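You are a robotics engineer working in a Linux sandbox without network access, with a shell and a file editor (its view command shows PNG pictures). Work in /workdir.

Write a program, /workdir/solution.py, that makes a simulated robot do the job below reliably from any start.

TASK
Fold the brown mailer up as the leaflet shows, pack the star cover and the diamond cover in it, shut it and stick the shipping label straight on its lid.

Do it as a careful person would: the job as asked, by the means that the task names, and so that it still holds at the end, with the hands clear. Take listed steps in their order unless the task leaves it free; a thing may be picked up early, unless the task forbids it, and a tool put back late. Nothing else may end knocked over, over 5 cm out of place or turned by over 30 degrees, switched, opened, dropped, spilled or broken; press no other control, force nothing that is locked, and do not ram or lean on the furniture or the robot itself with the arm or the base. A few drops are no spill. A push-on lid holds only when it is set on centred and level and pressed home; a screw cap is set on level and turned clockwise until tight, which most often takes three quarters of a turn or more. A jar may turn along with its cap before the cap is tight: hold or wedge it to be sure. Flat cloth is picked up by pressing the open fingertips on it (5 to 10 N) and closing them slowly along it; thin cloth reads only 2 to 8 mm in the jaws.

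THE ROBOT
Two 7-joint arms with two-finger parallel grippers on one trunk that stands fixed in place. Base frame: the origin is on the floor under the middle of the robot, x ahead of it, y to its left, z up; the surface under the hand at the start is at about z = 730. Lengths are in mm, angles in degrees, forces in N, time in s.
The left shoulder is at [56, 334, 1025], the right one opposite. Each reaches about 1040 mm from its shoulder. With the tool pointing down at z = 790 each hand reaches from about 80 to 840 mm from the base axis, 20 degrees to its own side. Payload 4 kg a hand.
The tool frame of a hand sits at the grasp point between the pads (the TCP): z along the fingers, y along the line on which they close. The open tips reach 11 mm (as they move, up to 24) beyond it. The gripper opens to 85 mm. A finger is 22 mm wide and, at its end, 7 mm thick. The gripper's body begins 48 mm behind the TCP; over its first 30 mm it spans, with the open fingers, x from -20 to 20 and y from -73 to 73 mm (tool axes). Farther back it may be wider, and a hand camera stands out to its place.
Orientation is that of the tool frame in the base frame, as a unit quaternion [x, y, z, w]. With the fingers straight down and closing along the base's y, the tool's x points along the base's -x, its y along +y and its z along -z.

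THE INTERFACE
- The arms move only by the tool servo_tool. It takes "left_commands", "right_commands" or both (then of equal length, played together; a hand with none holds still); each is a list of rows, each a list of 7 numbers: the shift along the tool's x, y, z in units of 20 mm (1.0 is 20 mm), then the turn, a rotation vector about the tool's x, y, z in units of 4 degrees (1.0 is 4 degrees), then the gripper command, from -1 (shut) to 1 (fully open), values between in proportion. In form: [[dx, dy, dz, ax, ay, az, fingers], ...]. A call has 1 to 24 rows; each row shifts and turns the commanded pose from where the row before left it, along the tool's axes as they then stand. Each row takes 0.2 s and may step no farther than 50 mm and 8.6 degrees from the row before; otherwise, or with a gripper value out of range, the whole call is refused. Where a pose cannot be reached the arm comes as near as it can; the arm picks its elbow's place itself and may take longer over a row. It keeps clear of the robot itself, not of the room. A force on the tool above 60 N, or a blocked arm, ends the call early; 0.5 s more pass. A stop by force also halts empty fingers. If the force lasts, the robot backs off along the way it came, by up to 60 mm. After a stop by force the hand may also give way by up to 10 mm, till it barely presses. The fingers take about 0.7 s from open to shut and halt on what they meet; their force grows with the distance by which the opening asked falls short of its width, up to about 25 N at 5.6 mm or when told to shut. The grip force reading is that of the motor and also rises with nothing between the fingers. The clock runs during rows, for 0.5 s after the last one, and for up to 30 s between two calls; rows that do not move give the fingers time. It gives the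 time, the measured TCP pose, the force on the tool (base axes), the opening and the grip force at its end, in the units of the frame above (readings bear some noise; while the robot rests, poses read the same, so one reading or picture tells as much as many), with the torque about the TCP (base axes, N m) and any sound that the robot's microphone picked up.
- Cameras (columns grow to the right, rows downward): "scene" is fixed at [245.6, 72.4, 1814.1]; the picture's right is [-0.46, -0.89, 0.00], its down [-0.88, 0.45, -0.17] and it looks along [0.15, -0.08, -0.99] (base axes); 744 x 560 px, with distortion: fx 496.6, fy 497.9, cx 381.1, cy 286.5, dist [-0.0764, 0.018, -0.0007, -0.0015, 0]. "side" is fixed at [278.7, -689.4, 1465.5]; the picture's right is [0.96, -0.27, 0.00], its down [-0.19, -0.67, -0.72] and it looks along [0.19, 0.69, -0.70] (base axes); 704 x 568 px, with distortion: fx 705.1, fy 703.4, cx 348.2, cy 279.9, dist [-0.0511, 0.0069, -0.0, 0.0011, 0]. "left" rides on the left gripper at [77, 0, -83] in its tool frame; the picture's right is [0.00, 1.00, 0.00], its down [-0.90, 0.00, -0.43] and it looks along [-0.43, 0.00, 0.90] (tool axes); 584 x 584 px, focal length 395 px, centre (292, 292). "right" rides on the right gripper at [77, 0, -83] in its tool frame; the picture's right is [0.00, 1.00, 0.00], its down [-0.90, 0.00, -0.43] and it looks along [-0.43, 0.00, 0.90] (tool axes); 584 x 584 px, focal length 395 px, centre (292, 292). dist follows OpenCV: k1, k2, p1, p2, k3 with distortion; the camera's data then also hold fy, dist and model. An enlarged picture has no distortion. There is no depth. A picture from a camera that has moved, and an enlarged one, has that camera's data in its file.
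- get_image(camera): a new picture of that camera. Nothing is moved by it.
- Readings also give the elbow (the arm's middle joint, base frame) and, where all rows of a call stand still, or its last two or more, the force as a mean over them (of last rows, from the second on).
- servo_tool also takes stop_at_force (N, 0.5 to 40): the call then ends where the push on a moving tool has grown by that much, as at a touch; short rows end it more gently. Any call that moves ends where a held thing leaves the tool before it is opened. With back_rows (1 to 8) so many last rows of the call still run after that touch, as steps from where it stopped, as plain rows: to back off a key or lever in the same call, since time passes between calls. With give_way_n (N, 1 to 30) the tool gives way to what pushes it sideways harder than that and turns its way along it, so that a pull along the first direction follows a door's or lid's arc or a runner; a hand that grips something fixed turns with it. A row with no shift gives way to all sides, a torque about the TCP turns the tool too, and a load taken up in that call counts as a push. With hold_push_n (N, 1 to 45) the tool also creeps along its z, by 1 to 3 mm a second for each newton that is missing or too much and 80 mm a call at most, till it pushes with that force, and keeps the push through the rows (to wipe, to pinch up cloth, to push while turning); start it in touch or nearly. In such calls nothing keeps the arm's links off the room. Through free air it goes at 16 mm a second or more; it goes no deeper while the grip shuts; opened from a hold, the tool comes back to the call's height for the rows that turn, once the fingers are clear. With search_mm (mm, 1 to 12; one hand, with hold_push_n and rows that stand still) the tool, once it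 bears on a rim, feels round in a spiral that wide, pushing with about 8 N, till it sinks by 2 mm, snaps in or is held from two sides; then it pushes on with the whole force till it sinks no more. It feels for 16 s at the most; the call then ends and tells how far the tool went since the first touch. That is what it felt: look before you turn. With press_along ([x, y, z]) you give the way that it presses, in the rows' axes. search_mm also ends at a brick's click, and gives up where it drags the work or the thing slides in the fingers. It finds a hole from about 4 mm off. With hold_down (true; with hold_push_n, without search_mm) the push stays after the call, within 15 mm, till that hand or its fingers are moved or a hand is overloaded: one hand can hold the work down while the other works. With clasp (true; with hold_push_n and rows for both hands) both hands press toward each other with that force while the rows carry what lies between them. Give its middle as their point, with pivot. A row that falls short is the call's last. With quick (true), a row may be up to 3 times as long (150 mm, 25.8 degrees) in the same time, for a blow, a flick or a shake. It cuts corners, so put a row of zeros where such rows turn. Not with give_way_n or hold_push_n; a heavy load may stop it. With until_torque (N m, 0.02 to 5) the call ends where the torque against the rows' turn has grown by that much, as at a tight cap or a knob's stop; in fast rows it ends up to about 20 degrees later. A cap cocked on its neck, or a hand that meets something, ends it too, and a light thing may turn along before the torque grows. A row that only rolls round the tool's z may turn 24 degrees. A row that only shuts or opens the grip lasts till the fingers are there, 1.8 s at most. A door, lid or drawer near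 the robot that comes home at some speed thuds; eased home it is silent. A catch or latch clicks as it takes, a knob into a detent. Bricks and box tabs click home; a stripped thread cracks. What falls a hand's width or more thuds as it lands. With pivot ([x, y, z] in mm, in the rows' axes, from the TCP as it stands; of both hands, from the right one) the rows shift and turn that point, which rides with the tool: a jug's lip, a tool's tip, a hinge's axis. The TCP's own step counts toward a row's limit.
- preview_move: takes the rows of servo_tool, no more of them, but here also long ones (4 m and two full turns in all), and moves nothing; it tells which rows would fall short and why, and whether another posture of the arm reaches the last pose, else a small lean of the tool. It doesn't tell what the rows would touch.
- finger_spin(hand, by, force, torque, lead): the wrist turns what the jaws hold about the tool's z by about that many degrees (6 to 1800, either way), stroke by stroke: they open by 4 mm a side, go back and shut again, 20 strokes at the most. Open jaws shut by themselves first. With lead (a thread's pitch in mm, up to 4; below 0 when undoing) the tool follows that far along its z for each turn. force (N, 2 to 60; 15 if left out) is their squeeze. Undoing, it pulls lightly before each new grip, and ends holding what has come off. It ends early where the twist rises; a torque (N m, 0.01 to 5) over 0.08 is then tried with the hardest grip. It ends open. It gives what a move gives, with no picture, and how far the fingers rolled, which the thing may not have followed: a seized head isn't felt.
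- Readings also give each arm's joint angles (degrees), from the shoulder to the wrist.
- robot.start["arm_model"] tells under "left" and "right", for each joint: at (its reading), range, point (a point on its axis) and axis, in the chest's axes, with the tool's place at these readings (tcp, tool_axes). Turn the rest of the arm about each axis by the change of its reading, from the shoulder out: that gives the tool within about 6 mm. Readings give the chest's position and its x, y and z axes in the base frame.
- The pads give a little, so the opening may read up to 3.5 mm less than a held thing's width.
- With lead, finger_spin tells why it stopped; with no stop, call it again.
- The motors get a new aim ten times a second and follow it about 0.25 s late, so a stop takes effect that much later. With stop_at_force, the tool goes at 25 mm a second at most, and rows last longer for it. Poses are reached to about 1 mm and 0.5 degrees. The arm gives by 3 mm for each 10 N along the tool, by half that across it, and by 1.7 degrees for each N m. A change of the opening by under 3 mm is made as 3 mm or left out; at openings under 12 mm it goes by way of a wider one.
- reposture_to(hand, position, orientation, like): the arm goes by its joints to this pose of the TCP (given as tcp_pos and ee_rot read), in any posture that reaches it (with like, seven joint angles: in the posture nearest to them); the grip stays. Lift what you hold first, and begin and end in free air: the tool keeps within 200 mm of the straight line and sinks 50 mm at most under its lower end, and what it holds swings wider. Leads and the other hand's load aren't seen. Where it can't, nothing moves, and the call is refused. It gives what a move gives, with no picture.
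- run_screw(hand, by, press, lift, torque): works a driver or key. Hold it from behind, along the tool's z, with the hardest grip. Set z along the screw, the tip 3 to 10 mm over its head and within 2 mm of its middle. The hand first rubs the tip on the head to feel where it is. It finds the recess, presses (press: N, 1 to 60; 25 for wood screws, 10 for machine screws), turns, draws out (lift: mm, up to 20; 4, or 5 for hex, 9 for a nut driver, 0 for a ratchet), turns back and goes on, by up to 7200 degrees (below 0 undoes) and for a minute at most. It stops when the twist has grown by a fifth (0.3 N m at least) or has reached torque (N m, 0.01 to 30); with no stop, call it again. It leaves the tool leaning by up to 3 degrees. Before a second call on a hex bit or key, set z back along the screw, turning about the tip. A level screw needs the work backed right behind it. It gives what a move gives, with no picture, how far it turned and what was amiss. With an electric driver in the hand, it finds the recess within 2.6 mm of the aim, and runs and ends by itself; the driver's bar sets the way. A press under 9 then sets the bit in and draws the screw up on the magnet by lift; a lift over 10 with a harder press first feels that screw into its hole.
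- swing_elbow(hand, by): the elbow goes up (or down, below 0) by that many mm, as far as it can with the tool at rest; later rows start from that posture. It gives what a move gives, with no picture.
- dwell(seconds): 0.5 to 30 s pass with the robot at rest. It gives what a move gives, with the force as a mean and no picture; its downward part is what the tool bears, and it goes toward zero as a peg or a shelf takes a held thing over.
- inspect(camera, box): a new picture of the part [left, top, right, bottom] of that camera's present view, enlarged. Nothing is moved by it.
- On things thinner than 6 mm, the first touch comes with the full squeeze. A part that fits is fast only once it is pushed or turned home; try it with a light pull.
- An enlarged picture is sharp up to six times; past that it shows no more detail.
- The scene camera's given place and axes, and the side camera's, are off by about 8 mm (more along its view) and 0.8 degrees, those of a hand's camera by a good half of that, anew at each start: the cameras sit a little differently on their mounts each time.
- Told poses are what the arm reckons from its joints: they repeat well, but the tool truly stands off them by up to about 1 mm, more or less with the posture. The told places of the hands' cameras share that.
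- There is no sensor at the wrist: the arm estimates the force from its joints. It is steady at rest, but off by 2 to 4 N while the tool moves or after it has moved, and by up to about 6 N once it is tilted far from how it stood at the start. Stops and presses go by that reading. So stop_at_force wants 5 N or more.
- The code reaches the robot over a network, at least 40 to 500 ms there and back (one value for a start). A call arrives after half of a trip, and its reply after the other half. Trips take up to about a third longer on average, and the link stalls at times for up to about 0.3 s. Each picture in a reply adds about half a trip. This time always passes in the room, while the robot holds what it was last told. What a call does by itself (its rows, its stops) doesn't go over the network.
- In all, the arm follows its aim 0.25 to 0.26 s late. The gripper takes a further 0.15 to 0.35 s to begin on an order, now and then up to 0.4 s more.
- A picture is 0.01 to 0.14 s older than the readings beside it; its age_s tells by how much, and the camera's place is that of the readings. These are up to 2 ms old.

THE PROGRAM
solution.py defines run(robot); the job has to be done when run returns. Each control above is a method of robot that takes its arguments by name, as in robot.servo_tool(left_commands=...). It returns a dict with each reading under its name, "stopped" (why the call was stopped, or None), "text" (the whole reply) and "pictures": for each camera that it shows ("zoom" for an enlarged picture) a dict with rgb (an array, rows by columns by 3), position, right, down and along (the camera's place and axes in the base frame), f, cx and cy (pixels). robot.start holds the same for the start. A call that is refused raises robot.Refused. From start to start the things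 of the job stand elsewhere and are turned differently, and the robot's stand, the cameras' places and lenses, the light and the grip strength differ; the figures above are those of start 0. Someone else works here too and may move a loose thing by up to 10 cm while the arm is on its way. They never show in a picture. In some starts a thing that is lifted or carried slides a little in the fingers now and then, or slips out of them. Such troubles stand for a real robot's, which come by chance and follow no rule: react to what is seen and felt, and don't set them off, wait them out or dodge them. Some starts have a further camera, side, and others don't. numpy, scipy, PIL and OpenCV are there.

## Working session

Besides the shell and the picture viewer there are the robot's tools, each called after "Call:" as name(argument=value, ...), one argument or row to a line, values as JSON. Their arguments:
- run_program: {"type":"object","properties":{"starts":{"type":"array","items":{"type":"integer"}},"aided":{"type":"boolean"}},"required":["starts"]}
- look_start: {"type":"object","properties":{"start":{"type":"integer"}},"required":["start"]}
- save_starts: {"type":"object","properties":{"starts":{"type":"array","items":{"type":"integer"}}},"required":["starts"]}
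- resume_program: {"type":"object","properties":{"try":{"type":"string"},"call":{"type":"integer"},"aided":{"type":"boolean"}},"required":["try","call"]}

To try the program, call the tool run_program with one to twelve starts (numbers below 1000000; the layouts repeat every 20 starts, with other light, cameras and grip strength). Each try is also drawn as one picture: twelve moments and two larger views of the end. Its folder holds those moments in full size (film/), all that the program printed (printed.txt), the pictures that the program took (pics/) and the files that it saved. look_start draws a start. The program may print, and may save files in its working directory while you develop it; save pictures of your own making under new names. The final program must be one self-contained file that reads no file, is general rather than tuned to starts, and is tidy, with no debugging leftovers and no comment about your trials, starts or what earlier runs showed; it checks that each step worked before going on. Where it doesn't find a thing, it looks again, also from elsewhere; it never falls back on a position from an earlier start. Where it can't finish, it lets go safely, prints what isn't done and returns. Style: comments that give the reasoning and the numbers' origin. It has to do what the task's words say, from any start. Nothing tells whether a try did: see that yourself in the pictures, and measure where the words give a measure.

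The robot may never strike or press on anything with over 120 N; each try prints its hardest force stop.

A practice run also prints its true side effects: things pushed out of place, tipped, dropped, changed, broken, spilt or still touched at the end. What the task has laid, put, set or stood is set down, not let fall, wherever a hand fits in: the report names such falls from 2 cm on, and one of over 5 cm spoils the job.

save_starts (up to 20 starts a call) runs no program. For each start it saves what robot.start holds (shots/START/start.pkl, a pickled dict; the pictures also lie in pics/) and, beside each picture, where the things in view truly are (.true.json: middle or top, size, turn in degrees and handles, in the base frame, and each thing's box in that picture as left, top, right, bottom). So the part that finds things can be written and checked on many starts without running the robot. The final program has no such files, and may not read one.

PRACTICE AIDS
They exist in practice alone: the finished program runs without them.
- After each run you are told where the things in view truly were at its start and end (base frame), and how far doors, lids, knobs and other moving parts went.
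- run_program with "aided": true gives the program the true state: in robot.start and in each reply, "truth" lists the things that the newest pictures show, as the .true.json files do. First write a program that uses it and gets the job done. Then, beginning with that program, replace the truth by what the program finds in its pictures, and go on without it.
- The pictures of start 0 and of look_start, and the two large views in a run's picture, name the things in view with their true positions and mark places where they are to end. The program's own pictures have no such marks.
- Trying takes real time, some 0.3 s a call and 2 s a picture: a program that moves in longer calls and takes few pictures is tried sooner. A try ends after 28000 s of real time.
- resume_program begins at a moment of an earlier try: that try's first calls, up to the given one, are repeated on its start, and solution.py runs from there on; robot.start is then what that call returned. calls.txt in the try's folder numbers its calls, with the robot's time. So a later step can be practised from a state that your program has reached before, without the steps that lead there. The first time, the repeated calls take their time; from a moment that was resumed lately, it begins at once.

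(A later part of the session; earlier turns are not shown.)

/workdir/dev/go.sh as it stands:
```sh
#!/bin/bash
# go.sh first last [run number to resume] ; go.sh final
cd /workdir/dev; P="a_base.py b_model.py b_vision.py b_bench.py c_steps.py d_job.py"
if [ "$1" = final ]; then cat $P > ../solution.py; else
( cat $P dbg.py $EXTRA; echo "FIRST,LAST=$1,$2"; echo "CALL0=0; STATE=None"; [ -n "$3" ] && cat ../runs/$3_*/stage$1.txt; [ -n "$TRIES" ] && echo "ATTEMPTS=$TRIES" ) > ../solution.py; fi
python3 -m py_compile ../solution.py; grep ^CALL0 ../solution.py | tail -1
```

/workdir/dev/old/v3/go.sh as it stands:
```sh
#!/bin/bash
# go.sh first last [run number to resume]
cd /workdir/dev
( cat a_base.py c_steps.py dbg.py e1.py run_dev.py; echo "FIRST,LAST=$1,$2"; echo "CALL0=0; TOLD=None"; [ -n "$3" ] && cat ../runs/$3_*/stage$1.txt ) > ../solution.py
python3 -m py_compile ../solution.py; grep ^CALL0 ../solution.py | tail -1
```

```bash
cd /workdir/dev; sed -n 331,570p c_steps.py; cat d_job.py dbg.py
```

```text
    with held_at(bench, OTHER[hand], LID_X) as box:
        opening, begin = lid_opening(bench.folds), bench.folds[hand + " wing"]
        hands.move(**{hand: [corner(opening, begin, 70, 70, FAST), corner(opening, begin, 70, 0, 25)]})
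        hands.grip(hand, SHUT)
        check_pinch(hands, hand, "the wing")
        hands.move(**{hand: [corner(np.interp(fold - begin, (0, 60), (opening, 90)), fold)
                             for fold in (*np.arange(begin, 120, 7), *[119] * 10)]})
        hands.move(**{hand: [corner(90, fold) for fold in range(112, 64, -7)]})
        hands.grip(hand, 24)
        hands.move(**{hand: [corner(90, 70, 24, 55, 25), front_pad(75, 50, step=FAST, w=40),
                             front_pad(50, 27, step=25)]})
        hands.move(**{hand: [*(front_pad(-12, 28, grip) for grip in (60, 50, 40, 31, 31)), front_pad(-28, 28, 31)]})
        hands.move(**{hand: [front_pad(-28, grip - 2.5, grip) for grip in (28, 22, *[16] * 10)]})
        hands.move(**{hand: [*(front_pad(-28, grip - 2, grip) for grip in (20, 25, 30, 35, 40)),
                             front_pad(15, 38, 40), front_pad(80, 38, 40, FAST)]})


def fold_flap(bench):
    """Leaflet, picture 6. The right hand bends the tuck flap by 100 degrees, leaning the lid back for room."""
    def pinch(opening, fold, tips=18, grip=SHUT, step=SLOW):
        along = forward(opening - fold)
        return tips_at(box.point(*(flap_crease(55, opening) + tips * along)),
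                       box.tool(-along, (-1, 0, 0)), SHUT, step)._replace(grip=grip)

    hands = bench.hands
    with held_at(bench, "left", LID_X) as box:
        begin = lid_opening(bench.folds), bench.folds["flap"]
        above = pinch(*begin, 75, OPEN, FAST)
        hands.move(right=[moved(above, box.axes @ [110, -20, 0]), above, pinch(*begin, 18, OPEN, 25)])
        hands.grip("right", SHUT)
        check_pinch(hands, "right", "the tuck flap")
        hands.move(right=[pinch(*angles) for angles in np.linspace(begin, (128, 102), 11)])
        hands.wait(6)
        hands.move(right=[pinch(*angles) for angles in np.linspace((128, 102), (110, 56), 6)])
        hands.grip("right", 30)
        clear = pinch(110, 56, 75, 30, 25)
        hands.move(right=[clear, moved(clear, box.axes @ [150, -40, 0], FAST)])


def shut_lid(bench):
    """Leaflet, picture 7. The right hand lowers the lid and steers the flap in; the left one backs the box."""
    if lid_opening(bench.folds) > 80:
        bring_to(bench, LID_X)

    def on_lid(opening):
        return flap_crease(10, opening) - 42 * forward(opening) + CARD / 2 * forward(opening + 90)

    def on_flap(opening, fold):
        return flap_crease(10, opening) + 36 * forward(opening - fold) + CARD / 2 * forward(opening - fold + 90)

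    def tilted(box, lean):
        return box.tool((0, sin(lean), -cos(lean)), (-1, 0, 0))

    def push(box, opening, grip=22, step=SLOW):
        """Pushed from above on the flap, which gives a little, the light box neither tips nor slides."""
        spot = on_flap(opening, np.interp(opening, (42, 75, 90), (72, 62, 56)))
        return finger_at(box.point(*spot), tilted(box, np.interp(opening, (42, 90), (-8, 15))), grip,
                         box.way(0, -1, 0), step, face=np.interp(opening, (60, 75), (0, 1)))

    def astride(opening, fold, step=SLOW):
        """One fingertip on the lid, the other on the flap: closing the jaws bends the flap."""
        rear, front = on_lid(opening), on_flap(opening, fold)
        return tips_at(box.point(*(front + rear) / 2), box.tool(np.cross([1, 0, 0], front - rear), (-1, 0, 0)),
                       np.linalg.norm(front - rear), step)

    def backstop(ahead, out=0.0, step=SLOW):
        axes = box.tool((cos(35) * cos(35), -cos(35) * sin(35), -sin(35)), UP)
        return tips_at(box.point(1, HALF_V + 10.8 - ahead, 42) - out * axes[:, 2], axes, SHUT, step)

    hands = bench.hands
    box = bench.approach(right=lambda box: push(box.shifted(170, 45, 10), 112, FAST))
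    hands.move(right=[push(box.shifted(0, 45), 112, FAST), *(push(box, opening) for opening in range(112, 61, -10))])
    hands.move(left=[moved(backstop(-15, 60, FAST), box.axes @ [-130, 0, 40]), backstop(-15, 30, FAST),
                     backstop(-10), backstop(0, step=CREEP)])
    if np.linalg.norm(hands.force("left")) > 15:
        raise Trouble("the left hand does not get behind the mailer")
    hands.move(right=[*(push(box, *row) for row in ((58, 32), (54, 42), (50, 52), (46, 62), (42, 68), (42, 68))),
                      astride(42, 72)])
    # Bent to 120 degrees, the flap's edge hangs just inside the front wall.
    hands.move(right=[astride(42, fold) for fold in (80, 88, 96, 104, 112, 120, 120)],
               left=[backstop(ahead) for ahead in (1, 2, 3, 4, 5, 6, 7)])
    hands.move(right=[astride(opening, 120, step=6) for opening in (35, 28, 22)])
    if np.linalg.norm(hands.force("right")) > 20:
        raise Trouble("the flap or a wing meets a wall")
    hands.move(right=[finger_at(box.point(*on_lid(opening)), tilted(box, lean), grip, box.way(0, 1, 0))
                      for opening, lean, grip in ((21, 30, 50), (20, 22, 55), (18, 14, 60), (15, 4, 60), (11, -4, 60),
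                                                  (7, -8, 60), (3, -10, 60), (-2, -10, 60), (-7, -10, 60))])
    hands.wait(5)
    hands.move(left=[backstop(-10, 20)])
    hands.move(right=[moved(hands.told["right"], 20 * UP, CREEP), moved(hands.told["right"], 90 * UP, FAST)],
               left=[backstop(-10, 90, 25)])


# ---------------------------------------------------------------- the covers

def loose_covers(bench):
    """The covers that the left hand's camera shows outside the mailer, the nearest to it first."""
    grid = plan_grid(bench.board.point(0, 0, COVER_HEIGHT - 4), BOARD_V + 40, BOARD_U + 120, cell=2)
    covers = [cover for cover in find_covers(bench.eyes.look("left"), grid)
              if (abs(bench.box.local(cover.origin)[:2]) > [HALF_U, HALF_V]).any()]
    return sorted(covers, key=lambda cover: np.linalg.norm(cover.origin - bench.box.origin))


def cover_grip(cover, height, grip, step=FAST):
    return tips_at(cover.point(0, 0, 8 + height), cover.tool((0, 0, -1), (0, -1, 0)),
                   2 * COVER_U, step)._replace(grip=grip)


def hover_over_cover(bench):
    """Look over the board for the next cover, and look again from right above it."""
    for u, v in ((-320, -70), (-220, 20), (-80, -120)):
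        bench.hands.move(left=[cover_grip(bench.board.shifted(u, v), 250, SHUT)])
        covers = loose_covers(bench)
        for _ in range(3):
            if covers:
                aim = covers[0]
                bench.hands.move(left=[cover_grip(aim, 110, 72)])
                covers = loose_covers(bench)
                if covers and covers[0].gap(aim) < 20:
                    return covers[0]
    raise Trouble("no cover is to be seen on the board")


def pack_cover(bench):
    """The left hand lays a cover lengthwise into the mailer."""
    bring_to(bench, LID_X)
    hands, level = bench.hands, CARD + COVER_HEIGHT * bench.covers_packed
    squeeze = 2 * COVER_U - 6

    def over(box, u, v, w, grip=squeeze, step=30):
        """The cover's underside at a point of the mailer."""
        return cover_grip(Place(box.point(u, v, 0), box.yaw + 90), w, grip, step)

    def check_held():
        if abs(hands.width("left") - 2 * COVER_U) > 4:
            raise Trouble("the cover is not in the fingers")

    cover = hover_over_cover(bench)
    hands.move(left=[cover_grip(cover, 30, 72), cover_grip(cover, 0, 72, SLOW)])
    hands.grip("left", squeeze)
    check_held()
    # It passes before the lid's wings, and only then goes back between them.
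    hands.move(left=[cover_grip(cover, 100, squeeze, 25)])
    check_held()
    box = bench.approach(carrying="left", left=lambda box: over(box, -210, -50, 86))
    check_held()
    hands.move(left=[over(box, 0, -50, 86), over(box, 0, 0, 72, step=25), over(box, 0, 0, WALL - 10, step=SLOW)])
    check_held()
    # Deeper than 12 mm over the floor, the finger links would bear on the walls.
    hands.move(left=[over(box, 0, 0, max(level + 1, 12), step=6)])
    hands.grip("left", 60)
    hands.move(left=[over(box, 0, 0, 45, 60, SLOW), over(box, 0, 0, 72, 60, 25),
                     over(box, 0, -60, 92, 60, FAST), over(box, -200, -60, 92, 60, FAST)])
    bench.covers_packed += 1


# ---------------------------------------------------------------- the label

def label_pinch(place, slope, shift, grip=SHUT, step=SLOW, out=0.0):
    """The right hand holds the label's near right corner from the side, that end raised by `slope`."""
    tilt = turn((-1, 0, 0), slope)
    axes = place.tool(tilt @ [-cos(20), sin(20), 0], tilt @ [0, 1, 0])
    spot = np.array([LABEL_U - 17, 9 - LABEL_V, 0]) + shift
    return moved(tips_at(place.point(*spot), axes, SHUT, step), -out * axes[:, 2], grip=grip)


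def find_label(bench):
    """The white label on its dark feeder, seen by the right hand from above."""
    level = bench.board.shifted(0, 0, FEEDER_HEIGHT)
    for u, v, w in ((330, -40, 150), (260, -20, 220), (380, -90, 220)):
        bench.hands.move(right=[tips_at(level.point(u, v, w), level.tool((0, sin(10), -cos(10)), (0, -1, 0)), OPEN)])
        view = bench.eyes.look("right")
        guess = search(view, view.bright(), lambda place: [place.put(LABEL)],
                       plan_grid(level.point(300, -50, 0), 200, 200), level.yaw + np.arange(-45, 46, 5), rim=3)[0]
        label = fit_flat(LABEL, guess, [(view, view.bright())])
        if label:
            return label
    raise Trouble("the label is not to be seen")


def peel_label(bench):
    """Take the label by the corner that sticks out of the feeder; only from a corner does it peel."""
    hands, label = bench.hands, find_label(bench)
    # Pointing sideways with its camera away from the robot, the hand needs the elbow far out.
    hands.reposture("right", label_pinch(label, 0, (0, 0, 140), out=70), (-55, 78, -5, 88, -47, 92, 75))
    hands.move(right=[label_pinch(label, 0, (0, 0, 100), 24, FAST, 50), label_pinch(label, 0, (0, 0, 3), 24, 25, 45)])
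    view = bench.eyes.zoom(label.put(LABEL), 50)
    again = fit_flat(LABEL, label, [(view, view.bright())])
    if again is None or again.gap(label) > 12:
        raise Trouble("the label is not where it was seen")
    hands.move(right=[label_pinch(label, 0, (0, 0, w), grip) for grip, w in ((24, 3), (18, 2), (13, 1), *[(SHUT, 1)] * 4)])
    before = hands.force("right")
    hands.move(right=[label_pinch(label, w, (0, 0, w)) for w in (*range(2, 11), 10, 10)])
    # Peeling takes up to 10 N and is over by now; from 14 N on, the feeder would tip.
    if np.linalg.norm(hands.force("right") - before) > 9:
        hands.move(right=[label_pinch(label, 0, (0, 0, 1), step=CREEP)])
        raise Trouble("the label does not come off its feeder")
    hands.move(right=[label_pinch(label, slope, (0, v, w), step=step)
                      for slope, v, w, step in ((12, 1, 12, 6), (15, 2, 22, 6), (15, 3, 40, 6), (15, 0, 80, SLOW))])
    if hands.width("right") < 0.15:
        raise Trouble("the label is not in the fingers")


def stick_label(bench):
    """Leaflet, picture 8. Lay the label on from its far edge, pin it, let go and press it down all over."""
    def spot(box):
        # A little right of the middle, so that the hand stays clear of the lid.
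        return box.shifted(10, 0, WALL + CARD)

    def lowered(slope, height, grip=SHUT):
        """The far edge stays put while the held corner comes down on an arc of 82 mm about it."""
        shift = np.array([0, 82 - np.sqrt(82 ** 2 - height ** 2), height])
        return label_pinch(lid, slope, shift + grip / 2 * np.array([0, sin(slope), cos(slope)]), grip, CREEP)

    def dab(u, v, w, step=SLOW):
        return tips_at(lid.point(u, v, w), leaning(lid, "left", 20, UP), SHUT, step)

    hands = bench.hands
    lid = spot(bench.approach(carrying="right", right=lambda box: label_pinch(spot(box), 15, (0, 0, 88), step=25)))
    if hands.width("right") < 0.15:
        raise Trouble("the label is not in the fingers")
    hands.move(right=[label_pinch(lid, 20, (0, 14, 65))])
    hands.move(right=[lowered(20, 55), lowered(20, 46), lowered(26, 36), lowered(31, 29)])
    hands.move(left=[dab(-15, 25, 40, FAST), dab(-15, 25, 10), dab(-15, 25, -4, CREEP)])
    hands.move(right=[lowered(31, 29, grip) for grip in (7, 14, 14)])
    hands.move(right=[moved(hands.told["right"], lid.axes @ shift, step) for shift, step in (
        ((10, -34, 0), CREEP), ((20, -67, 0), SLOW), ((120, -70, 70), FAST))])
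    presses = [dab(-15, 25, 10)]
    for row, v in enumerate((36, 18, 0, -18, -36)):
        for u in (-38, -13, 13, 38)[::(-1) ** row]:
            # The near end may still stand up; 4 mm too deep is a press of some 10 N.
            presses += [dab(u, v, 12, 25), dab(u, v, 2), dab(u, v, -4), dab(u, v, -4), dab(u, v, 12, 25)]
    hands.move(left=[*presses, dab(-60, 0, 70, FAST)])


# ---------------------------------------------------------------- the job

# `creases` gives the angles at which a step leaves its panels after springing
# back; it has worked if they are seen no more than `slack` degrees short of them.
Step = namedtuple("Step", "name work creases slack", defaults=({}, 0))

STEPS = [
    Step("find the blank", Bench.survey),
    Step("fold the front and back walls", fold_walls, {"back wall": 82, "front wall": 82, "lid": -22}, 8),
    *(Step(f"fold the {hand} ears", partial(fold_ears, hand=hand),
           {f"{hand} back ear": 88, f"{hand} front ear": 88}, 20) for hand in HANDS),
    *(Step(f"fold the {hand} side", partial(fold_side, hand=hand),
           {f"{hand} outer wall": 90, f"{hand} wall top": 90, f"{hand} inner wall": 90,
            "back wall": 89, "front wall": 89}, 15) for hand in HANDS[::-1]),
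    *(Step(f"fold the {hand} wing", partial(fold_wing, hand=hand),
           {"lid": -8, f"{hand} wing": 87}, 15) for hand in HANDS),
    Step("fold the tuck flap", fold_flap, {"lid": -15, "flap": 56}, 15),
    Step("pack the first cover", pack_cover),
    Step("pack the second cover", pack_cover),
    Step("shut the lid", shut_lid, {"lid": 89, "flap": 90}, 5),
    Step("peel off the label", peel_label),
    Step("stick on the label", stick_label),
]
ATTEMPTS = 4


def let_go(hands):
    """Ease the fingers open and draw both hands back along their own axes, then up."""
    paths = {}
    for hand in HANDS:
        loose = hands.told[hand]._replace(grip=min(OPEN, hands.width(hand) + 14), step=SLOW)
        back = moved(loose, 15 * UP - 70 * loose.axes[:, 2])
        paths[hand] = [loose] * 3 + [back, moved(back, max(0.0, BOARD_TOP + 170 - back.tcp[2]) * UP, 25)]
    hands.move(**paths)


def carry_out(bench, step, again):
    if again and step.work is not Bench.survey:
        bench.stand_back(step.creases)
    step.work(bench)
    if step.work is peel_label:
        return
    bench.folds.update(step.creases)
    bench.stand_back(step.creases)
    for name, angle in step.creases.items():
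        if angle > 0 and bench.folds[name] < angle - step.slack:
            raise Trouble(f"the {name} stands at {bench.folds[name]:.0f} degrees")


def run(robot):
    bench = Bench(robot)
    for number, step in enumerate(STEPS):
        for attempt in range(ATTEMPTS):
            try:
                carry_out(bench, step, again=attempt > 0)
                break
            except (Trouble, robot.Refused) as trouble:
                print(f"Trying to {step.name}: {trouble}")
                with suppress(Trouble, robot.Refused):
                    let_go(bench.hands)
        else:
            print("Not done:", ", ".join(step.name for step in STEPS[number:]))
            return
    print("The mailer is folded, packed, shut and labelled.")


# ---- development only
np.set_printoptions(precision=1,suppress=True,linewidth=200)
import builtins, traceback, pickle, sys, time
MOCK=globals().get('MOCK',False)
_log=open(globals().get('LOGFILE','log.txt'),'w')
def log(*a): _log.write(' '.join(str(x) for x in a)+'\n'); _log.flush()
def print(*a): builtins.print(*a); log('PRINT',*a)
TH={}; NC=[0]; _call=Hands.call; HH=[]; READ={}; T0=time.time()
def _note(r):
    for t in r.get('truth',[]) or []: TH[t['name'].replace('brown mailer ','')]=dict(t,nc=NC[0])
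def caller():
    f=sys._getframe(2)
    while f.f_code.co_name in('_play','move','grip','wait','reposture','_c','_track','track','<genexpr>'): f=f.f_back
    return f'{f.f_code.co_name}:{f.f_lineno-f.f_code.co_firstlineno}'
def _c(s,control,**k):
    r=_call(s,control,**k); NC[0]+=1; _note(r)
    if control in('get_image','inspect'): READ[NC[0]]=(k['camera'],{a:b for a,b in s.reading.items() if a.startswith(('left','right'))}); return r
    if control=='reposture_to': log('  reposture',NC[0],k['hand'])
    if r.get('stopped'): log('  stopped:',r['stopped'][11:75])
    for l in r['text'].split('\n'):
        if l.strip() and not l.startswith(('time_s','left_','right_','chest','left joints','right joints','stopped')): log('  !',NC[0],l[:220].replace('approached as far as the arm can','').replace('(1 is at the shoulder)',''))
    return r
Hands.call=_c
_move=Hands.move
def move(s,**p):
    try: return _move(s,**p)
    finally: show(caller(),[h for h in HANDS if h in p or np.linalg.norm(s.force(h))>8])
Hands.move=move
_init=Hands.__init__
def _i(s,robot): _init(s,robot); _note(robot.start); HH[:]=[s]
Hands.__init__=_i
LASTA={}
def short(n): return ''.join(w[0] for w in n.replace('lid wing','wing').replace('tuck ','').replace('flap','t f').split())
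def astr():
    A={short(n):round(t['now']) for n,t in sorted(TH.items()) if 'now' in t and t['nc']==NC[0]}
    for k,n in(('M','brown mailer'),('S','star cover'),('D','diamond cover'),('L','shipping label'),('Fe','label feeder'),('B','white work board')):
        m=TH.get(n)
        if m and m['nc']==NC[0]: A[k]=f"({I(m['centre'])}){m['yaw']:.0f}"+(f"t{m['tilt']}" if m.get('tilt') else '')
    out=[f'{k}={v}' for k,v in A.items() if (v!=LASTA.get(k) if isinstance(v,str) else abs(v-LASTA.get(k,0))>1)]
    LASTA.update({k:v for k,v in A.items() if f'{k}={v}' in out})
    return ' '.join(out)
def I(a): return ','.join(str(int(round(x))) for x in a)
def show(tag,hs=HANDS):
    s=HH[0]
    log(f"[{NC[0]} {s.reading['time_s']:.0f}s]",tag,*[f"{h[0]}:d{I(s.measured(h)[0]-s.told[h].tcp)} F{I(s.force(h))} w{s.width(h):.1f}" for h in hs],astr(),s.robot.report() if MOCK else '')
    if MOCK: s.robot.snap(f'{NC[0]} {tag}')
_fm=fit_mailer; LASTFIT=[None]
def fit_mailer(*a,**k): LASTFIT[0]=_fm(*a,**k); return LASTFIT[0]
_tr=Bench.track; TRACKS=[]
def state(b): return dict(board=(b.board.origin.tolist(),float(b.board.yaw)),box=(b.box.origin.tolist(),float(b.box.yaw)),folds={k:float(v) for k,v in b.folds.items()},packed=b.covers_packed,mounts={k:v.tolist() for k,v in b.eyes.mounts.items()},whites={k:v.tolist() for k,v in b.eyes.whites.items()})
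def _track(b,*a,**k):
    z=state(b); n0=NC[0]; ok=_tr(b,*a,**k); s=LASTFIT[0]; m=TH.get('brown mailer')
    TRACKS.append(dict(z,calls=(n0+1,NC[0]),who=caller(),args=a,truth={n:t for n,t in TH.items() if t['nc']>n0}))
    T={short(n):t['now'] for n,t in TH.items() if 'now' in t and t['nc']>n0}
    err=f"err {(s.place.origin-m['centre'])[:2]} {wrap(s.place.yaw-m['yaw']):.1f}" if m and m['nc']>n0 else f'at {s.place.origin[:2]} {s.place.yaw:.1f}'
    log(f'   SEE {NC[0]} ag {s.agreement:.2f}',err,*[f'{short(n)}={v:.0f}'+(f'/{T[short(n)]:.0f}' if short(n) in T else '') for n,v in s.folds.items() if (a and n in a[0]) or abs(v-T.get(short(n),v))>5])
    return ok
Bench.track=_track
_co=carry_out
def carry_out(b,step,again):
    log('===',step.name,'again'*again); _co(b,step,again); i=ALL.index(step)+1
    log(f'--- step {i} ends at call {NC[0]}, real {time.time()-T0:.0f}s q',*[I(b.hands.reading[h+'_joint angles']) for h in HANDS])
    text=f'CALL0={NC[0]}\nSTATE='+repr(state(b))+'\n'
    if MOCK: SAVE(i,text)
    else: open(f'stage{i}.txt','w').write(text)
ALL=list(STEPS); _run=run; _bi=Bench.__init__
def _b(b,robot):
    _bi(b,robot); NC[0]=CALL0
    if STATE:
        b.board,b.box,b.folds,b.covers_packed=Place(*STATE['board']),Place(*STATE['box']),STATE['folds'],STATE['packed']
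        for k,v in STATE['mounts'].items(): b.eyes.mounts[k][:]=v
        b.eyes.whites={k:np.float32(v) for k,v in STATE['whites'].items()}; b.eyes.ground=plan_grid(b.board.origin,BOARD_V,BOARD_U); b.eyes.brink=[b.board.point(u,-BOARD_V,0) for u in(-450,450)]; b.eyes.look('scene')
Bench.__init__=_b
def run(robot):
    STEPS[:]=ALL[FIRST:LAST]
    try: _run(robot)
    except Exception: print(traceback.format_exc()[-900:])
    finally:
        if not MOCK: pickle.dump((READ,TRACKS),open('looks.pkl','wb'))
_fo=fit_outline; LASTO=[None]
def fit_outline(*a,**k): LASTO[0]=_fo(*a,**k); return LASTO[0]
_ff=fit_flat
def fit_flat(solid,*a,**k):
    r=_ff(solid,*a,**k); f=LASTO[0]; n='white work board' if solid is BOARD else 'shipping label'; t=TH.get(n,dict(centre=[0,0],yaw=0))
    if solid is BOARD: s=LASTFIT[0]; log(f"   SEE {NC[0]} calib ag {s.agreement:.2f} err {(s.place.origin-TH['brown mailer']['centre'])[:2]}")
    log(f"   SEE {NC[0]} {n[-5:]} ag {f.agreement:.2f} doubt {f.doubt} err {f.values-[*t['centre'][:2],t['yaw']]}"); return r
_lc=loose_covers
def loose_covers(b):
    r=_lc(b); out=[]
    for c in r:
        t=min((TH[n] for n in('star cover','diamond cover')),key=lambda t:np.linalg.norm(c.origin-t['centre'])); out.append(f"{t['name'][:4]} {(c.origin-t['centre'])[:2]} {wrap(2*(c.yaw-t['yaw']))/2:.1f}")
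    log(f'   SEE {NC[0]} covers',*out); return r
```

```bash
cd /workdir/dev; sed -i 's#cat ../runs/$3_\*/stage$1.txt#cat ../runs/$3*/stage$1.txt#' go.sh; TRIES=2 ./go.sh 0 14
```

```text
CALL0=0; STATE=None
```

Call:
run_program(
  starts=[2,3,4,5,7,12],
  aided=true,
)

```text
start 2: the program ran to its end; ended at 62 s after 34 calls; force stops 0; side effects: none; picture: runs/043_start2/film.png
truly, at the start (base frame, mm): brown mailer middle [349.0, 9.0, 740.0], turned -90.0 degrees; star cover middle [379.0, 299.0, 748.0], turned -90.0 degrees; brown mailer inside top [353.0, 9.0, 742.0], turned -90.0 degrees; diamond cover middle [379.0, 389.0, 748.0], turned -90.0 degrees; shipping label middle [373.0, -326.0, 814.0], turned -90.0 degrees; brown mailer left inner wall middle [349.0, 213.0, 740.0], turned to 0.0 degrees (shut 90.0, open 0.0); brown mailer left back ear middle [437.0, 135.0, 740.0], turned to 0.0 degrees (shut 90.0, open 0.0); brown mailer left wall top middle [349.0, 179.0, 740.0], turned to 0.0 degrees (shut 90.0, open 0.0); brown mailer left lid wing middle [526.0, 125.0, 740.0], turned to 0.0 degrees (shut 90.0, open 0.0); brown mailer left outer wall middle [349.0, 144.0, 740.0], turned to -0.0 degrees (shut 90.0, open 0.0); brown mailer right back ear middle [437.0, -116.0, 740.0], turned to 0.0 degrees (shut 90.0, open 0.0); brown mailer right lid wing middle [526.0, -106.0, 740.0], turned to 0.0 degrees (shut 90.0, open 0.0); brown mailer right outer wall middle [349.0, -126.0, 740.0], turned to -0.0 degrees (shut 90.0, open 0.0); brown mailer right wall top middle [349.0, -161.0, 740.0], turned to 0.0 degrees (shut 90.0, open 0.0); brown mailer back wall middle [438.0, 9.0, 740.0], turned to -0.0 degrees (shut 90.0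, open 0.0); brown mailer right inner wall middle [349.0, -195.0, 740.0], turned to 0.0 degrees (shut 90.0, open 0.0)
truly, at the end (base frame, mm): brown mailer middle [317.0, 11.0, 740.0], turned -90.0 degrees; star cover middle [379.0, 299.0, 748.0], turned -90.0 degrees; brown mailer inside top [321.0, 11.0, 742.0], turned -90.0 degrees; diamond cover middle [379.0, 389.0, 748.0], turned -90.0 degrees; shipping label middle [373.0, -326.0, 814.0], turned -90.0 degrees; brown mailer left inner wall middle [317.0, 215.0, 741.0], turned to 0.0 degrees (shut 90.0, open 0.0); brown mailer right inner wall middle [317.0, -193.0, 741.0], turned to 0.0 degrees (shut 90.0, open 0.0); brown mailer left wall top middle [317.0, 181.0, 740.0], turned to 0.1 degrees (shut 90.0, open 0.0); brown mailer right wall top middle [317.0, -159.0, 741.0], turned to 0.1 degrees (shut 90.0, open 0.0); brown mailer left outer wall middle [317.0, 146.0, 740.0], turned to -0.0 degrees (shut 90.0, open 0.0); brown mailer right outer wall middle [317.0, -124.0, 740.0], turned to 0.0 degrees (shut 90.0, open 0.0); brown mailer right front ear middle [229.0, -115.0, 741.0], turned to 0.0 degrees (shut 90.0, open 0.0); label feeder middle [410.0, -326.0, 776.0], turned -90.0 degrees; brown mailer left back ear middle [405.0, 136.0, 741.0], turned to 0.0 degrees (shut 90.0, open 0.0); brown mailer left front ear middle [229.0, 136.0, 741.0], turned to 0.0 degrees (shut 90.0, open 0.0); brown mailer right back ear middle [405.0, -115.0, 741.0], turned to 0.0 degrees (shut 90.0, open 0.0)
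truly, parts that move: brown mailer left inner wall turns from 90 (shut) to 0 (open) degrees: 0 at the start, 0 to 0 on the way, 0 at the end; brown mailer left back ear turns from 90 (shut) to 0 (open) degrees: 0 at the start, 0 to 0 on the way, 0 at the end; brown mailer left wall top turns from 90 (shut) to 0 (open) degrees: 0 at the start, 0 to 0.1 on the way, 0.1 at the end; brown mailer left lid wing turns from 90 (shut) to 0 (open) degrees: 0 at the start, 0 to 0 on the way, 0 at the end; brown mailer left outer wall turns from 90 (shut) to 0 (open) degrees: -0 at the start, -0 to -0 on the way, -0 at the end; brown mailer right back ear turns from 90 (shut) to 0 (open) degrees: 0 at the start, 0 to 0 on the way, 0 at the end; brown mailer right lid wing turns from 90 (shut) to 0 (open) degrees: 0 at the start, 0 to 0 on the way, 0 at the end; brown mailer right outer wall turns from 90 (shut) to 0 (open) degrees: -0 at the start, -0 to -0 on the way, 0 at the end
Trying to fold the front and back walls: right hand out of reach, approached as far as the arm can: row 4 (row 4: joint 4 at its end (1 is at the shoulder); short by 24.0 mm and 4.0 degrees)
Trying to fold the front and back walls: right hand out of reach, approached as far as the arm can: row 3 (row 3: joint 4 at its end (1 is at the shoulder); short by 23.0 mm and 4.0 degrees)
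Not done: fold the front and back walls, fold the left ears, fold the right ears, fold the right side, fold the left side, fold the left wing, fold the right wing, fold the tuck flap, pack the first cover, pack the second cover, shut the lid, peel off the label, stick on the label

start 3: the program ran to its end; ended at 549 s after 275 calls; force stops 0; side effects: none; picture: runs/043_start3/film.png
truly, at the start (base frame, mm): brown mailer middle [447.0, -30.0, 740.0], turned -90.0 degrees; star cover middle [477.0, 260.0, 748.0], turned -90.0 degrees; brown mailer inside top [451.0, -30.0, 742.0], turned -90.0 degrees; diamond cover middle [477.0, 350.0, 748.0], turned -90.0 degrees; shipping label middle [471.0, -365.0, 814.0], turned -90.0 degrees; brown mailer right back ear middle [535.0, -155.0, 740.0], turned to 0.0 degrees (shut 90.0, open 0.0); brown mailer left inner wall middle [447.0, 174.0, 740.0], turned to 0.0 degrees (shut 90.0, open 0.0); brown mailer left wall top middle [447.0, 140.0, 740.0], turned to 0.0 degrees (shut 90.0, open 0.0); brown mailer right outer wall middle [447.0, -165.0, 740.0], turned to -0.0 degrees (shut 90.0, open 0.0); brown mailer left back ear middle [535.0, 95.0, 740.0], turned to 0.0 degrees (shut 90.0, open 0.0); brown mailer right lid wing middle [624.0, -145.0, 740.0], turned to 0.0 degrees (shut 90.0, open 0.0); brown mailer left outer wall middle [447.0, 105.0, 740.0], turned to -0.0 degrees (shut 90.0, open 0.0); brown mailer right wall top middle [447.0, -200.0, 740.0], turned to 0.0 degrees (shut 90.0, open 0.0); brown mailer back wall middle [536.0, -30.0, 740.0], turned to -0.0 degrees (shut 90.0, open 0.0); white work board middle [532.0, -30.0, 734.0], turned -90.0 degrees; brown mailer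 right inner wall middle [447.0, -234.0, 740.0], turned to 0.0 degrees (shut 90.0, open 0.0)
truly, at the end (base frame, mm): brown mailer middle [485.0, -15.0, 740.0], turned -91.0 degrees; star cover middle [484.0, -15.0, 751.0], turned -1.0 degrees; brown mailer inside top [489.0, -15.0, 742.0], turned -91.0 degrees; diamond cover middle [486.0, -15.0, 770.0], turned -2.0 degrees; shipping label middle [484.0, -27.0, 803.0], turned -91.0 degrees; label feeder middle [509.0, -365.0, 776.0], turned -90.0 degrees; brown mailer right wall top middle [483.0, -115.0, 804.0], turned to 89.8 degrees (shut 90.0, open 0.0); brown mailer left wall top middle [487.0, 85.0, 803.0], turned to 93.1 degrees (shut 90.0, open 0.0); brown mailer right outer wall middle [483.0, -119.0, 772.0], turned to 89.6 degrees (shut 90.0, open 0.0); brown mailer left outer wall middle [487.0, 89.0, 772.0], turned to 89.6 degrees (shut 90.0, open 0.0); brown mailer right lid wing middle [484.0, -107.0, 778.0], turned to 89.1 degrees (shut 90.0, open 0.0); brown mailer right inner wall middle [483.0, -111.0, 773.0], turned to 89.5 degrees (shut 90.0, open 0.0); brown mailer right back ear middle [514.0, -116.0, 770.0], turned to 89.5 degrees (shut 90.0, open 0.0); brown mailer left lid wing middle [488.0, 77.0, 778.0], turned to 89.0 degrees (shut 90.0, open 0.0); brown mailer left inner wall middle [487.0, 81.0, 772.0], turned to 86.3 degrees (shut 90.0, open 0.0); brown mailer right front ear middle [451.0, -114.0, 771.0], turned to 89.5 degrees (shut 90.0, open 0.0)
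truly, parts that move: brown mailer right back ear turns from 90 (shut) to 0 (open) degrees: 0 at the start, -28.2 to 158.6 on the way, 89.5 at the end; brown mailer left inner wall turns from 90 (shut) to 0 (open) degrees: 0 at the start, 0 to 109.4 on the way, 86.3 at the end; brown mailer left wall top turns from 90 (shut) to 0 (open) degrees: 0 at the start, 0 to 98.4 on the way, 93.1 at the end; brown mailer right outer wall turns from 90 (shut) to 0 (open) degrees: -0 at the start, -0 to 90.4 on the way, 89.6 at the end; brown mailer left back ear turns from 90 (shut) to 0 (open) degrees: 0 at the start, -28.1 to 158.1 on the way, 89.5 at the end; brown mailer right lid wing turns from 90 (shut) to 0 (open) degrees: 0 at the start, 0 to 156.7 on the way, 89.1 at the end; brown mailer left outer wall turns from 90 (shut) to 0 (open) degrees: -0 at the start, -0.8 to 90.4 on the way, 89.6 at the end; brown mailer right wall top turns from 90 (shut) to 0 (open) degrees: 0 at the start, 0 to 91.2 on the way, 89.8 at the end
The mailer is folded, packed, shut and labelled.

start 4: the program ran to its end; ended at 264 s after 117 calls; force stops 0; side effects: none; picture: runs/043_start4/film.png
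truly, at the start (base frame, mm): brown mailer middle [499.0, -167.0, 740.0], turned -91.0 degrees; star cover middle [533.0, 123.0, 748.0], turned -91.0 degrees; brown mailer inside top [503.0, -167.0, 742.0], turned -91.0 degrees; diamond cover middle [534.0, 213.0, 748.0], turned -91.0 degrees; shipping label middle [519.0, -502.0, 814.0], turned -91.0 degrees; brown mailer right inner wall middle [497.0, -371.0, 740.0], turned to 0.0 degrees (shut 90.0, open 0.0); brown mailer right wall top middle [497.0, -336.0, 740.0], turned to 0.0 degrees (shut 90.0, open 0.0); label feeder middle [556.0, -502.0, 776.0], turned -91.0 degrees; brown mailer right outer wall middle [498.0, -301.0, 740.0], turned to -0.0 degrees (shut 90.0, open 0.0); brown mailer left inner wall middle [502.0, 38.0, 740.0], turned to 0.0 degrees (shut 90.0, open 0.0); brown mailer left wall top middle [501.0, 3.0, 740.0], turned to 0.0 degrees (shut 90.0, open 0.0); brown mailer right front ear middle [410.0, -291.0, 740.0], turned to -0.0 degrees (shut 90.0, open 0.0); brown mailer left outer wall middle [501.0, -32.0, 740.0], turned to -0.0 degrees (shut 90.0, open 0.0); brown mailer left front ear middle [413.0, -40.0, 740.0], turned to -0.0 degrees (shut 90.0, open 0.0); brown mailer right back ear middle [585.0, -293.0, 740.0], turned to 0.0 degrees (shut 90.0, open 0.0); brown mailer left back ear middle [589.0, -42.0, 740.0], turned to 0.0 degrees (shut 90.0, open 0.0)
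truly, at the end (base frame, mm): brown mailer middle [536.0, -231.0, 740.0], turned -132.0 degrees; star cover middle [533.0, 123.0, 748.0], turned -91.0 degrees; brown mailer inside top [539.0, -234.0, 742.0], turned -132.0 degrees; diamond cover middle [535.0, 213.0, 748.0], turned -91.0 degrees; shipping label middle [520.0, -502.0, 814.0], turned -91.0 degrees; brown mailer right inner wall middle [460.0, -316.0, 807.0], turned to 67.7 degrees (shut 90.0, open 0.0); brown mailer right wall top middle [441.0, -337.0, 793.0], turned to 40.4 degrees (shut 90.0, open 0.0); brown mailer right front ear middle [442.0, -282.0, 774.0], turned to 88.0 degrees (shut 90.0, open 0.0); brown mailer right outer wall middle [454.0, -323.0, 765.0], turned to 51.3 degrees (shut 90.0, open 0.0); brown mailer right lid wing middle [534.0, -384.0, 850.0], turned to 1.3 degrees (shut 90.0, open 0.0); brown mailer right back ear middle [497.0, -332.0, 775.0], turned to 86.8 degrees (shut 90.0, open 0.0); brown mailer front wall middle [490.0, -190.0, 772.0], turned to 82.9 degrees (shut 90.0, open 0.0); brown mailer lid middle [611.0, -298.0, 849.0], turned to -22.1 degrees (shut 90.0, open 0.0); brown mailer left front ear middle [577.0, -132.0, 774.0], turned to 87.2 degrees (shut 90.0, open 0.0); brown mailer tuck flap middle [645.0, -329.0, 919.0], turned to -0.1 degrees (shut 90.0, open 0.0); brown mailer back wall middle [584.0, -274.0, 772.0], turned to 78.7 degrees (shut 90.0, open 0.0)
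truly, parts that move: brown mailer right inner wall turns from 90 (shut) to 0 (open) degrees: 0 at the start, 0 to 116 on the way, 67.7 at the end; brown mailer right wall top turns from 90 (shut) to 0 (open) degrees: 0 at the start, 0 to 77 on the way, 40.4 at the end; brown mailer right outer wall turns from 90 (shut) to 0 (open) degrees: -0 at the start, -0 to 90.4 on the way, 51.3 at the end; brown mailer left inner wall turns from 90 (shut) to 0 (open) degrees: 0 at the start, 0 to 1.2 on the way, 0.4 at the end; brown mailer left wall top turns from 90 (shut) to 0 (open) degrees: 0 at the start, 0 to 1.2 on the way, 0.5 at the end; brown mailer right front ear turns from 90 (shut) to 0 (open) degrees: -0 at the start, -10.1 to 161.4 on the way, 88 at the end; brown mailer left outer wall turns from 90 (shut) to 0 (open) degrees: -0 at the start, -0.4 to 18.2 on the way, 6.4 at the end; brown mailer left front ear turns from 90 (shut) to 0 (open) degrees: -0 at the start, -10 to 163.2 on the way, 87.2 at the end
Trying to fold the right side: its tabs did not click home
Trying to fold the right side: right hand out of reach, approached as far as the arm can: row 9 (row 9: joint 4 at its end (1 is at the shoulder); short by 29.0 mm and 5.0 degrees)
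Not done: fold the right side, fold the left side, fold the left wing, fold the right wing, fold the tuck flap, pack the first cover, pack the second cover, shut the lid, peel off the label, stick on the label

start 5: the program ran to its end; ended at 445 s after 214 calls; force stops 0; side effects: none; picture: runs/043_start5/film.png
truly, at the start (base frame, mm): brown mailer middle [545.0, -111.0, 740.0], turned 145.0 degrees; star cover middle [482.0, 147.0, 748.0], turned -90.0 degrees; brown mailer inside top [543.0, -114.0, 742.0], turned 145.0 degrees; diamond cover middle [483.0, 237.0, 748.0], turned -90.0 degrees; shipping label middle [471.0, -478.0, 814.0], turned -90.0 degrees; brown mailer left lid wing middle [539.0, -322.0, 740.0], turned to 0.0 degrees (shut 90.0, open 0.0); label feeder middle [508.0, -478.0, 776.0], turned -90.0 degrees; brown mailer left back ear middle [598.0, -255.0, 740.0], turned to 0.0 degrees (shut 90.0, open 0.0); brown mailer lid middle [444.0, -256.0, 740.0], turned to -0.0 degrees (shut 90.0, open 0.0); brown mailer tuck flap middle [397.0, -325.0, 740.0], turned to -0.0 degrees (shut 90.0, open 0.0); brown mailer back wall middle [494.0, -184.0, 740.0], turned to -0.0 degrees (shut 90.0, open 0.0); brown mailer left outer wall middle [656.0, -188.0, 740.0], turned to -0.0 degrees (shut 90.0, open 0.0); brown mailer left wall top middle [685.0, -208.0, 740.0], turned to 0.0 degrees (shut 90.0, open 0.0); white work board middle [535.0, -143.0, 734.0], turned -90.0 degrees; brown mailer left inner wall middle [713.0, -227.0, 740.0], turned to 0.0 degrees (shut 90.0, open 0.0); brown mailer right lid wing middle [349.0, -191.0, 740.0], turned to 0.0 degrees (shut 90.0, open 0.0)
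truly, at the end (base frame, mm): brown mailer middle [411.0, -136.0, 792.0], turned -86.0 degrees; star cover middle [482.0, 147.0, 748.0], turned -90.0 degrees; brown mailer inside top [414.0, -136.0, 789.0], turned -86.0 degrees; diamond cover middle [483.0, 237.0, 748.0], turned -90.0 degrees; shipping label middle [472.0, -478.0, 814.0], turned -90.0 degrees; label feeder middle [509.0, -478.0, 776.0], turned -90.0 degrees; brown mailer left inner wall middle [407.0, 67.0, 798.0], turned to 1.1 degrees (shut 90.0, open 0.0); brown mailer left front ear middle [418.0, -34.0, 839.0], turned to 87.1 degrees (shut 90.0, open 0.0); brown mailer left wall top middle [405.0, 33.0, 796.0], turned to 1.0 degrees (shut 90.0, open 0.0); brown mailer left outer wall middle [404.0, -2.0, 794.0], turned to 6.1 degrees (shut 90.0, open 0.0); brown mailer right wall top middle [469.0, -274.0, 814.0], turned to 40.5 degrees (shut 90.0, open 0.0); brown mailer left back ear middle [449.0, -32.0, 774.0], turned to 86.7 degrees (shut 90.0, open 0.0); brown mailer right inner wall middle [479.0, -244.0, 820.0], turned to 67.5 degrees (shut 90.0, open 0.0); brown mailer right front ear middle [432.0, -236.0, 838.0], turned to 87.9 degrees (shut 90.0, open 0.0); brown mailer left lid wing middle [542.0, -11.0, 750.0], turned to -6.6 degrees (shut 90.0, open 0.0); brown mailer right outer wall middle [442.0, -257.0, 803.0], turned to 52.1 degrees (shut 90.0, open 0.0)
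truly, parts that move: brown mailer left lid wing turns from 90 (shut) to 0 (open) degrees: 0 at the start, -8 to 0.4 on the way, -6.6 at the end; brown mailer left back ear turns from 90 (shut) to 0 (open) degrees: 0 at the start, -27.3 to 158.6 on the way, 86.7 at the end; brown mailer lid turns from 90 (shut) to 0 (open) degrees: -0 at the start, -47 to 0.1 on the way, -24 at the end; brown mailer tuck flap turns from 90 (shut) to 0 (open) degrees: -0 at the start, -0 to -0 on the way, 0 at the end; brown mailer back wall turns from 90 (shut) to 0 (open) degrees: -0 at the start, -0 to 146.3 on the way, 84.2 at the end; brown mailer left outer wall turns from 90 (shut) to 0 (open) degrees: -0 at the start, -0 to 18.3 on the way, 6.1 at the end; brown mailer left wall top turns from 90 (shut) to 0 (open) degrees: 0 at the start, 0 to 1.2 on the way, 1 at the end; brown mailer left inner wall turns from 90 (shut) to 0 (open) degrees: 0 at the start, 0 to 1.2 on the way, 1.1 at the end
Trying to fold the front and back walls: the blank does not slide to the board's edge
Trying to fold the right side: its tabs did not click home
Trying to fold the right side: the mailer is not to be seen
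Not done: fold the right side, fold the left side, fold the left wing, fold the right wing, fold the tuck flap, pack the first cover, pack the second cover, shut the lid, peel off the label, stick on the label

start 7: the program ran to its end; ended at 617 s after 275 calls; force stops 0; side effects: none; picture: runs/043_start7/film.png
truly, at the start (base frame, mm): brown mailer middle [554.0, -1.0, 740.0], turned -90.0 degrees; star cover middle [585.0, 289.0, 748.0], turned -90.0 degrees; brown mailer inside top [558.0, -1.0, 742.0], turned -90.0 degrees; diamond cover middle [585.0, 379.0, 748.0], turned -90.0 degrees; shipping label middle [577.0, -336.0, 814.0], turned -90.0 degrees; brown mailer left inner wall middle [555.0, 203.0, 740.0], turned to 0.0 degrees (shut 90.0, open 0.0); brown mailer left wall top middle [555.0, 169.0, 740.0], turned to 0.0 degrees (shut 90.0, open 0.0); brown mailer left front ear middle [467.0, 125.0, 740.0], turned to -0.0 degrees (shut 90.0, open 0.0); brown mailer right front ear middle [466.0, -126.0, 740.0], turned to -0.0 degrees (shut 90.0, open 0.0); brown mailer left outer wall middle [555.0, 134.0, 740.0], turned to -0.0 degrees (shut 90.0, open 0.0); brown mailer front wall middle [465.0, 0.0, 740.0], turned to 0.0 degrees (shut 90.0, open 0.0); brown mailer right outer wall middle [554.0, -136.0, 740.0], turned to -0.0 degrees (shut 90.0, open 0.0); brown mailer right wall top middle [554.0, -171.0, 740.0], turned to 0.0 degrees (shut 90.0, open 0.0); brown mailer right inner wall middle [554.0, -205.0, 740.0], turned to 0.0 degrees (shut 90.0, open 0.0); brown mailer left back ear middle [642.0, 125.0, 740.0], turned to 0.0 degrees (shut 90.0, open 0.0); brown mailer right back ear middle [641.0, -126.0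, 740.0], turned to 0.0 degrees (shut 90.0, open 0.0)
truly, at the end (base frame, mm): brown mailer middle [500.0, 12.0, 740.0], turned -90.0 degrees; star cover middle [498.0, 15.0, 751.0], turned -1.0 degrees; brown mailer inside top [504.0, 12.0, 742.0], turned -90.0 degrees; diamond cover middle [501.0, 16.0, 770.0], turned -1.0 degrees; shipping label middle [500.0, 2.0, 803.0], turned -90.0 degrees; brown mailer left wall top middle [501.0, 113.0, 803.0], turned to 92.9 degrees (shut 90.0, open 0.0); brown mailer right wall top middle [500.0, -88.0, 804.0], turned to 90.3 degrees (shut 90.0, open 0.0); brown mailer left outer wall middle [501.0, 116.0, 772.0], turned to 89.6 degrees (shut 90.0, open 0.0); brown mailer right outer wall middle [500.0, -91.0, 772.0], turned to 89.6 degrees (shut 90.0, open 0.0); label feeder middle [615.0, -336.0, 776.0], turned -90.0 degrees; brown mailer left lid wing middle [502.0, 105.0, 778.0], turned to 89.0 degrees (shut 90.0, open 0.0); brown mailer left inner wall middle [501.0, 109.0, 772.0], turned to 86.4 degrees (shut 90.0, open 0.0); brown mailer left front ear middle [468.0, 113.0, 771.0], turned to 89.5 degrees (shut 90.0, open 0.0); brown mailer right lid wing middle [501.0, -80.0, 778.0], turned to 89.1 degrees (shut 90.0, open 0.0); brown mailer left back ear middle [532.0, 112.0, 770.0], turned to 89.5 degrees (shut 90.0, open 0.0); brown mailer right inner wall middle [500.0, -84.0, 772.0], turned to 89.1 degrees (shut 90.0, open 0.0)
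truly, parts that move: brown mailer left inner wall turns from 90 (shut) to 0 (open) degrees: 0 at the start, 0 to 109.4 on the way, 86.4 at the end; brown mailer left wall top turns from 90 (shut) to 0 (open) degrees: 0 at the start, 0 to 98.8 on the way, 92.9 at the end; brown mailer left front ear turns from 90 (shut) to 0 (open) degrees: -0 at the start, -9.3 to 159.4 on the way, 89.5 at the end; brown mailer right front ear turns from 90 (shut) to 0 (open) degrees: -0 at the start, -9.4 to 159.9 on the way, 89.5 at the end; brown mailer left outer wall turns from 90 (shut) to 0 (open) degrees: -0 at the start, -1.5 to 90.4 on the way, 89.6 at the end; brown mailer front wall turns from 90 (shut) to 0 (open) degrees: 0 at the start, 0 to 142.4 on the way, 89.4 at the end; brown mailer right outer wall turns from 90 (shut) to 0 (open) degrees: -0 at the start, -0 to 90.4 on the way, 89.6 at the end; brown mailer right wall top turns from 90 (shut) to 0 (open) degrees: 0 at the start, 0 to 91.7 on the way, 90.3 at the end
The mailer is folded, packed, shut and labelled.

start 12: the program ran to its end; ended at 538 s after 290 calls; force stops 0; side effects: none; picture: runs/043_start12/film.png
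truly, at the start (base frame, mm): brown mailer middle [395.0, 74.0, 740.0], turned -90.0 degrees; star cover middle [425.0, 364.0, 748.0], turned -90.0 degrees; brown mailer inside top [399.0, 74.0, 742.0], turned -90.0 degrees; diamond cover middle [425.0, 454.0, 748.0], turned -90.0 degrees; shipping label middle [418.0, -261.0, 814.0], turned -90.0 degrees; brown mailer right back ear middle [482.0, -51.0, 740.0], turned to 0.0 degrees (shut 90.0, open 0.0); brown mailer right outer wall middle [394.0, -61.0, 740.0], turned to -0.0 degrees (shut 90.0, open 0.0); brown mailer right wall top middle [394.0, -96.0, 740.0], turned to 0.0 degrees (shut 90.0, open 0.0); brown mailer right inner wall middle [394.0, -130.0, 740.0], turned to 0.0 degrees (shut 90.0, open 0.0); brown mailer right lid wing middle [571.0, -41.0, 740.0], turned to 0.0 degrees (shut 90.0, open 0.0); brown mailer back wall middle [484.0, 74.0, 740.0], turned to -0.0 degrees (shut 90.0, open 0.0); white work board middle [480.0, 74.0, 734.0], turned -90.0 degrees; brown mailer right front ear middle [307.0, -51.0, 740.0], turned to -0.0 degrees (shut 90.0, open 0.0); label feeder middle [455.0, -261.0, 776.0], turned -90.0 degrees; brown mailer lid middle [571.0, 74.0, 740.0], turned to -0.0 degrees (shut 90.0, open 0.0); brown mailer front wall middle [306.0, 74.0, 740.0], turned to 0.0 degrees (shut 90.0, open 0.0)
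truly, at the end (base frame, mm): brown mailer middle [542.0, 113.0, 740.0], turned -78.0 degrees; star cover middle [539.0, 111.0, 751.0], turned 13.0 degrees; brown mailer inside top [545.0, 114.0, 742.0], turned -78.0 degrees; diamond cover middle [541.0, 111.0, 770.0], turned 15.0 degrees; shipping label middle [419.0, -261.0, 814.0], turned -90.0 degrees; label feeder middle [456.0, -261.0, 776.0], turned -90.0 degrees; brown mailer right lid wing middle [557.0, 22.0, 815.0], turned to 88.3 degrees (shut 90.0, open 0.0); brown mailer right wall top middle [563.0, 15.0, 804.0], turned to 86.5 degrees (shut 90.0, open 0.0); brown mailer left wall top middle [520.0, 211.0, 803.0], turned to 93.0 degrees (shut 90.0, open 0.0); brown mailer left lid wing middle [518.0, 203.0, 815.0], turned to 88.3 degrees (shut 90.0, open 0.0); brown mailer right front ear middle [532.0, 9.0, 770.0], turned to 89.5 degrees (shut 90.0, open 0.0); brown mailer right outer wall middle [563.0, 12.0, 772.0], turned to 89.6 degrees (shut 90.0, open 0.0); brown mailer right inner wall middle [562.0, 19.0, 773.0], turned to 92.9 degrees (shut 90.0, open 0.0); brown mailer left back ear middle [551.0, 218.0, 770.0], turned to 89.5 degrees (shut 90.0, open 0.0); brown mailer left outer wall middle [520.0, 215.0, 772.0], turned to 89.6 degrees (shut 90.0, open 0.0); brown mailer right back ear middle [593.0, 22.0, 770.0], turned to 89.5 degrees (shut 90.0, open 0.0)
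truly, parts that move: brown mailer right back ear turns from 90 (shut) to 0 (open) degrees: 0 at the start, -46.9 to 159.5 on the way, 89.5 at the end; brown mailer right outer wall turns from 90 (shut) to 0 (open) degrees: -0 at the start, -0 to 90.4 on the way, 89.6 at the end; brown mailer right wall top turns from 90 (shut) to 0 (open) degrees: 0 at the start, 0 to 88 on the way, 86.5 at the end; brown mailer right inner wall turns from 90 (shut) to 0 (open) degrees: 0 at the start, 0 to 116.2 on the way, 92.9 at the end; brown mailer right lid wing turns from 90 (shut) to 0 (open) degrees: 0 at the start, -0.3 to 157.6 on the way, 88.3 at the end; brown mailer back wall turns from 90 (shut) to 0 (open) degrees: -0 at the start, -0 to 151.7 on the way, 91.2 at the end; brown mailer right front ear turns from 90 (shut) to 0 (open) degrees: -0 at the start, -10 to 157.3 on the way, 89.5 at the end; brown mailer lid turns from 90 (shut) to 0 (open) degrees: -0 at the start, -54.5 to 89.8 on the way, 55.5 at the end
Trying to shut the lid: the lid stands at 55 degrees
Trying to shut the lid: the lid stands at 55 degrees
Not done: shut the lid, peel off the label, stick on the label
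```

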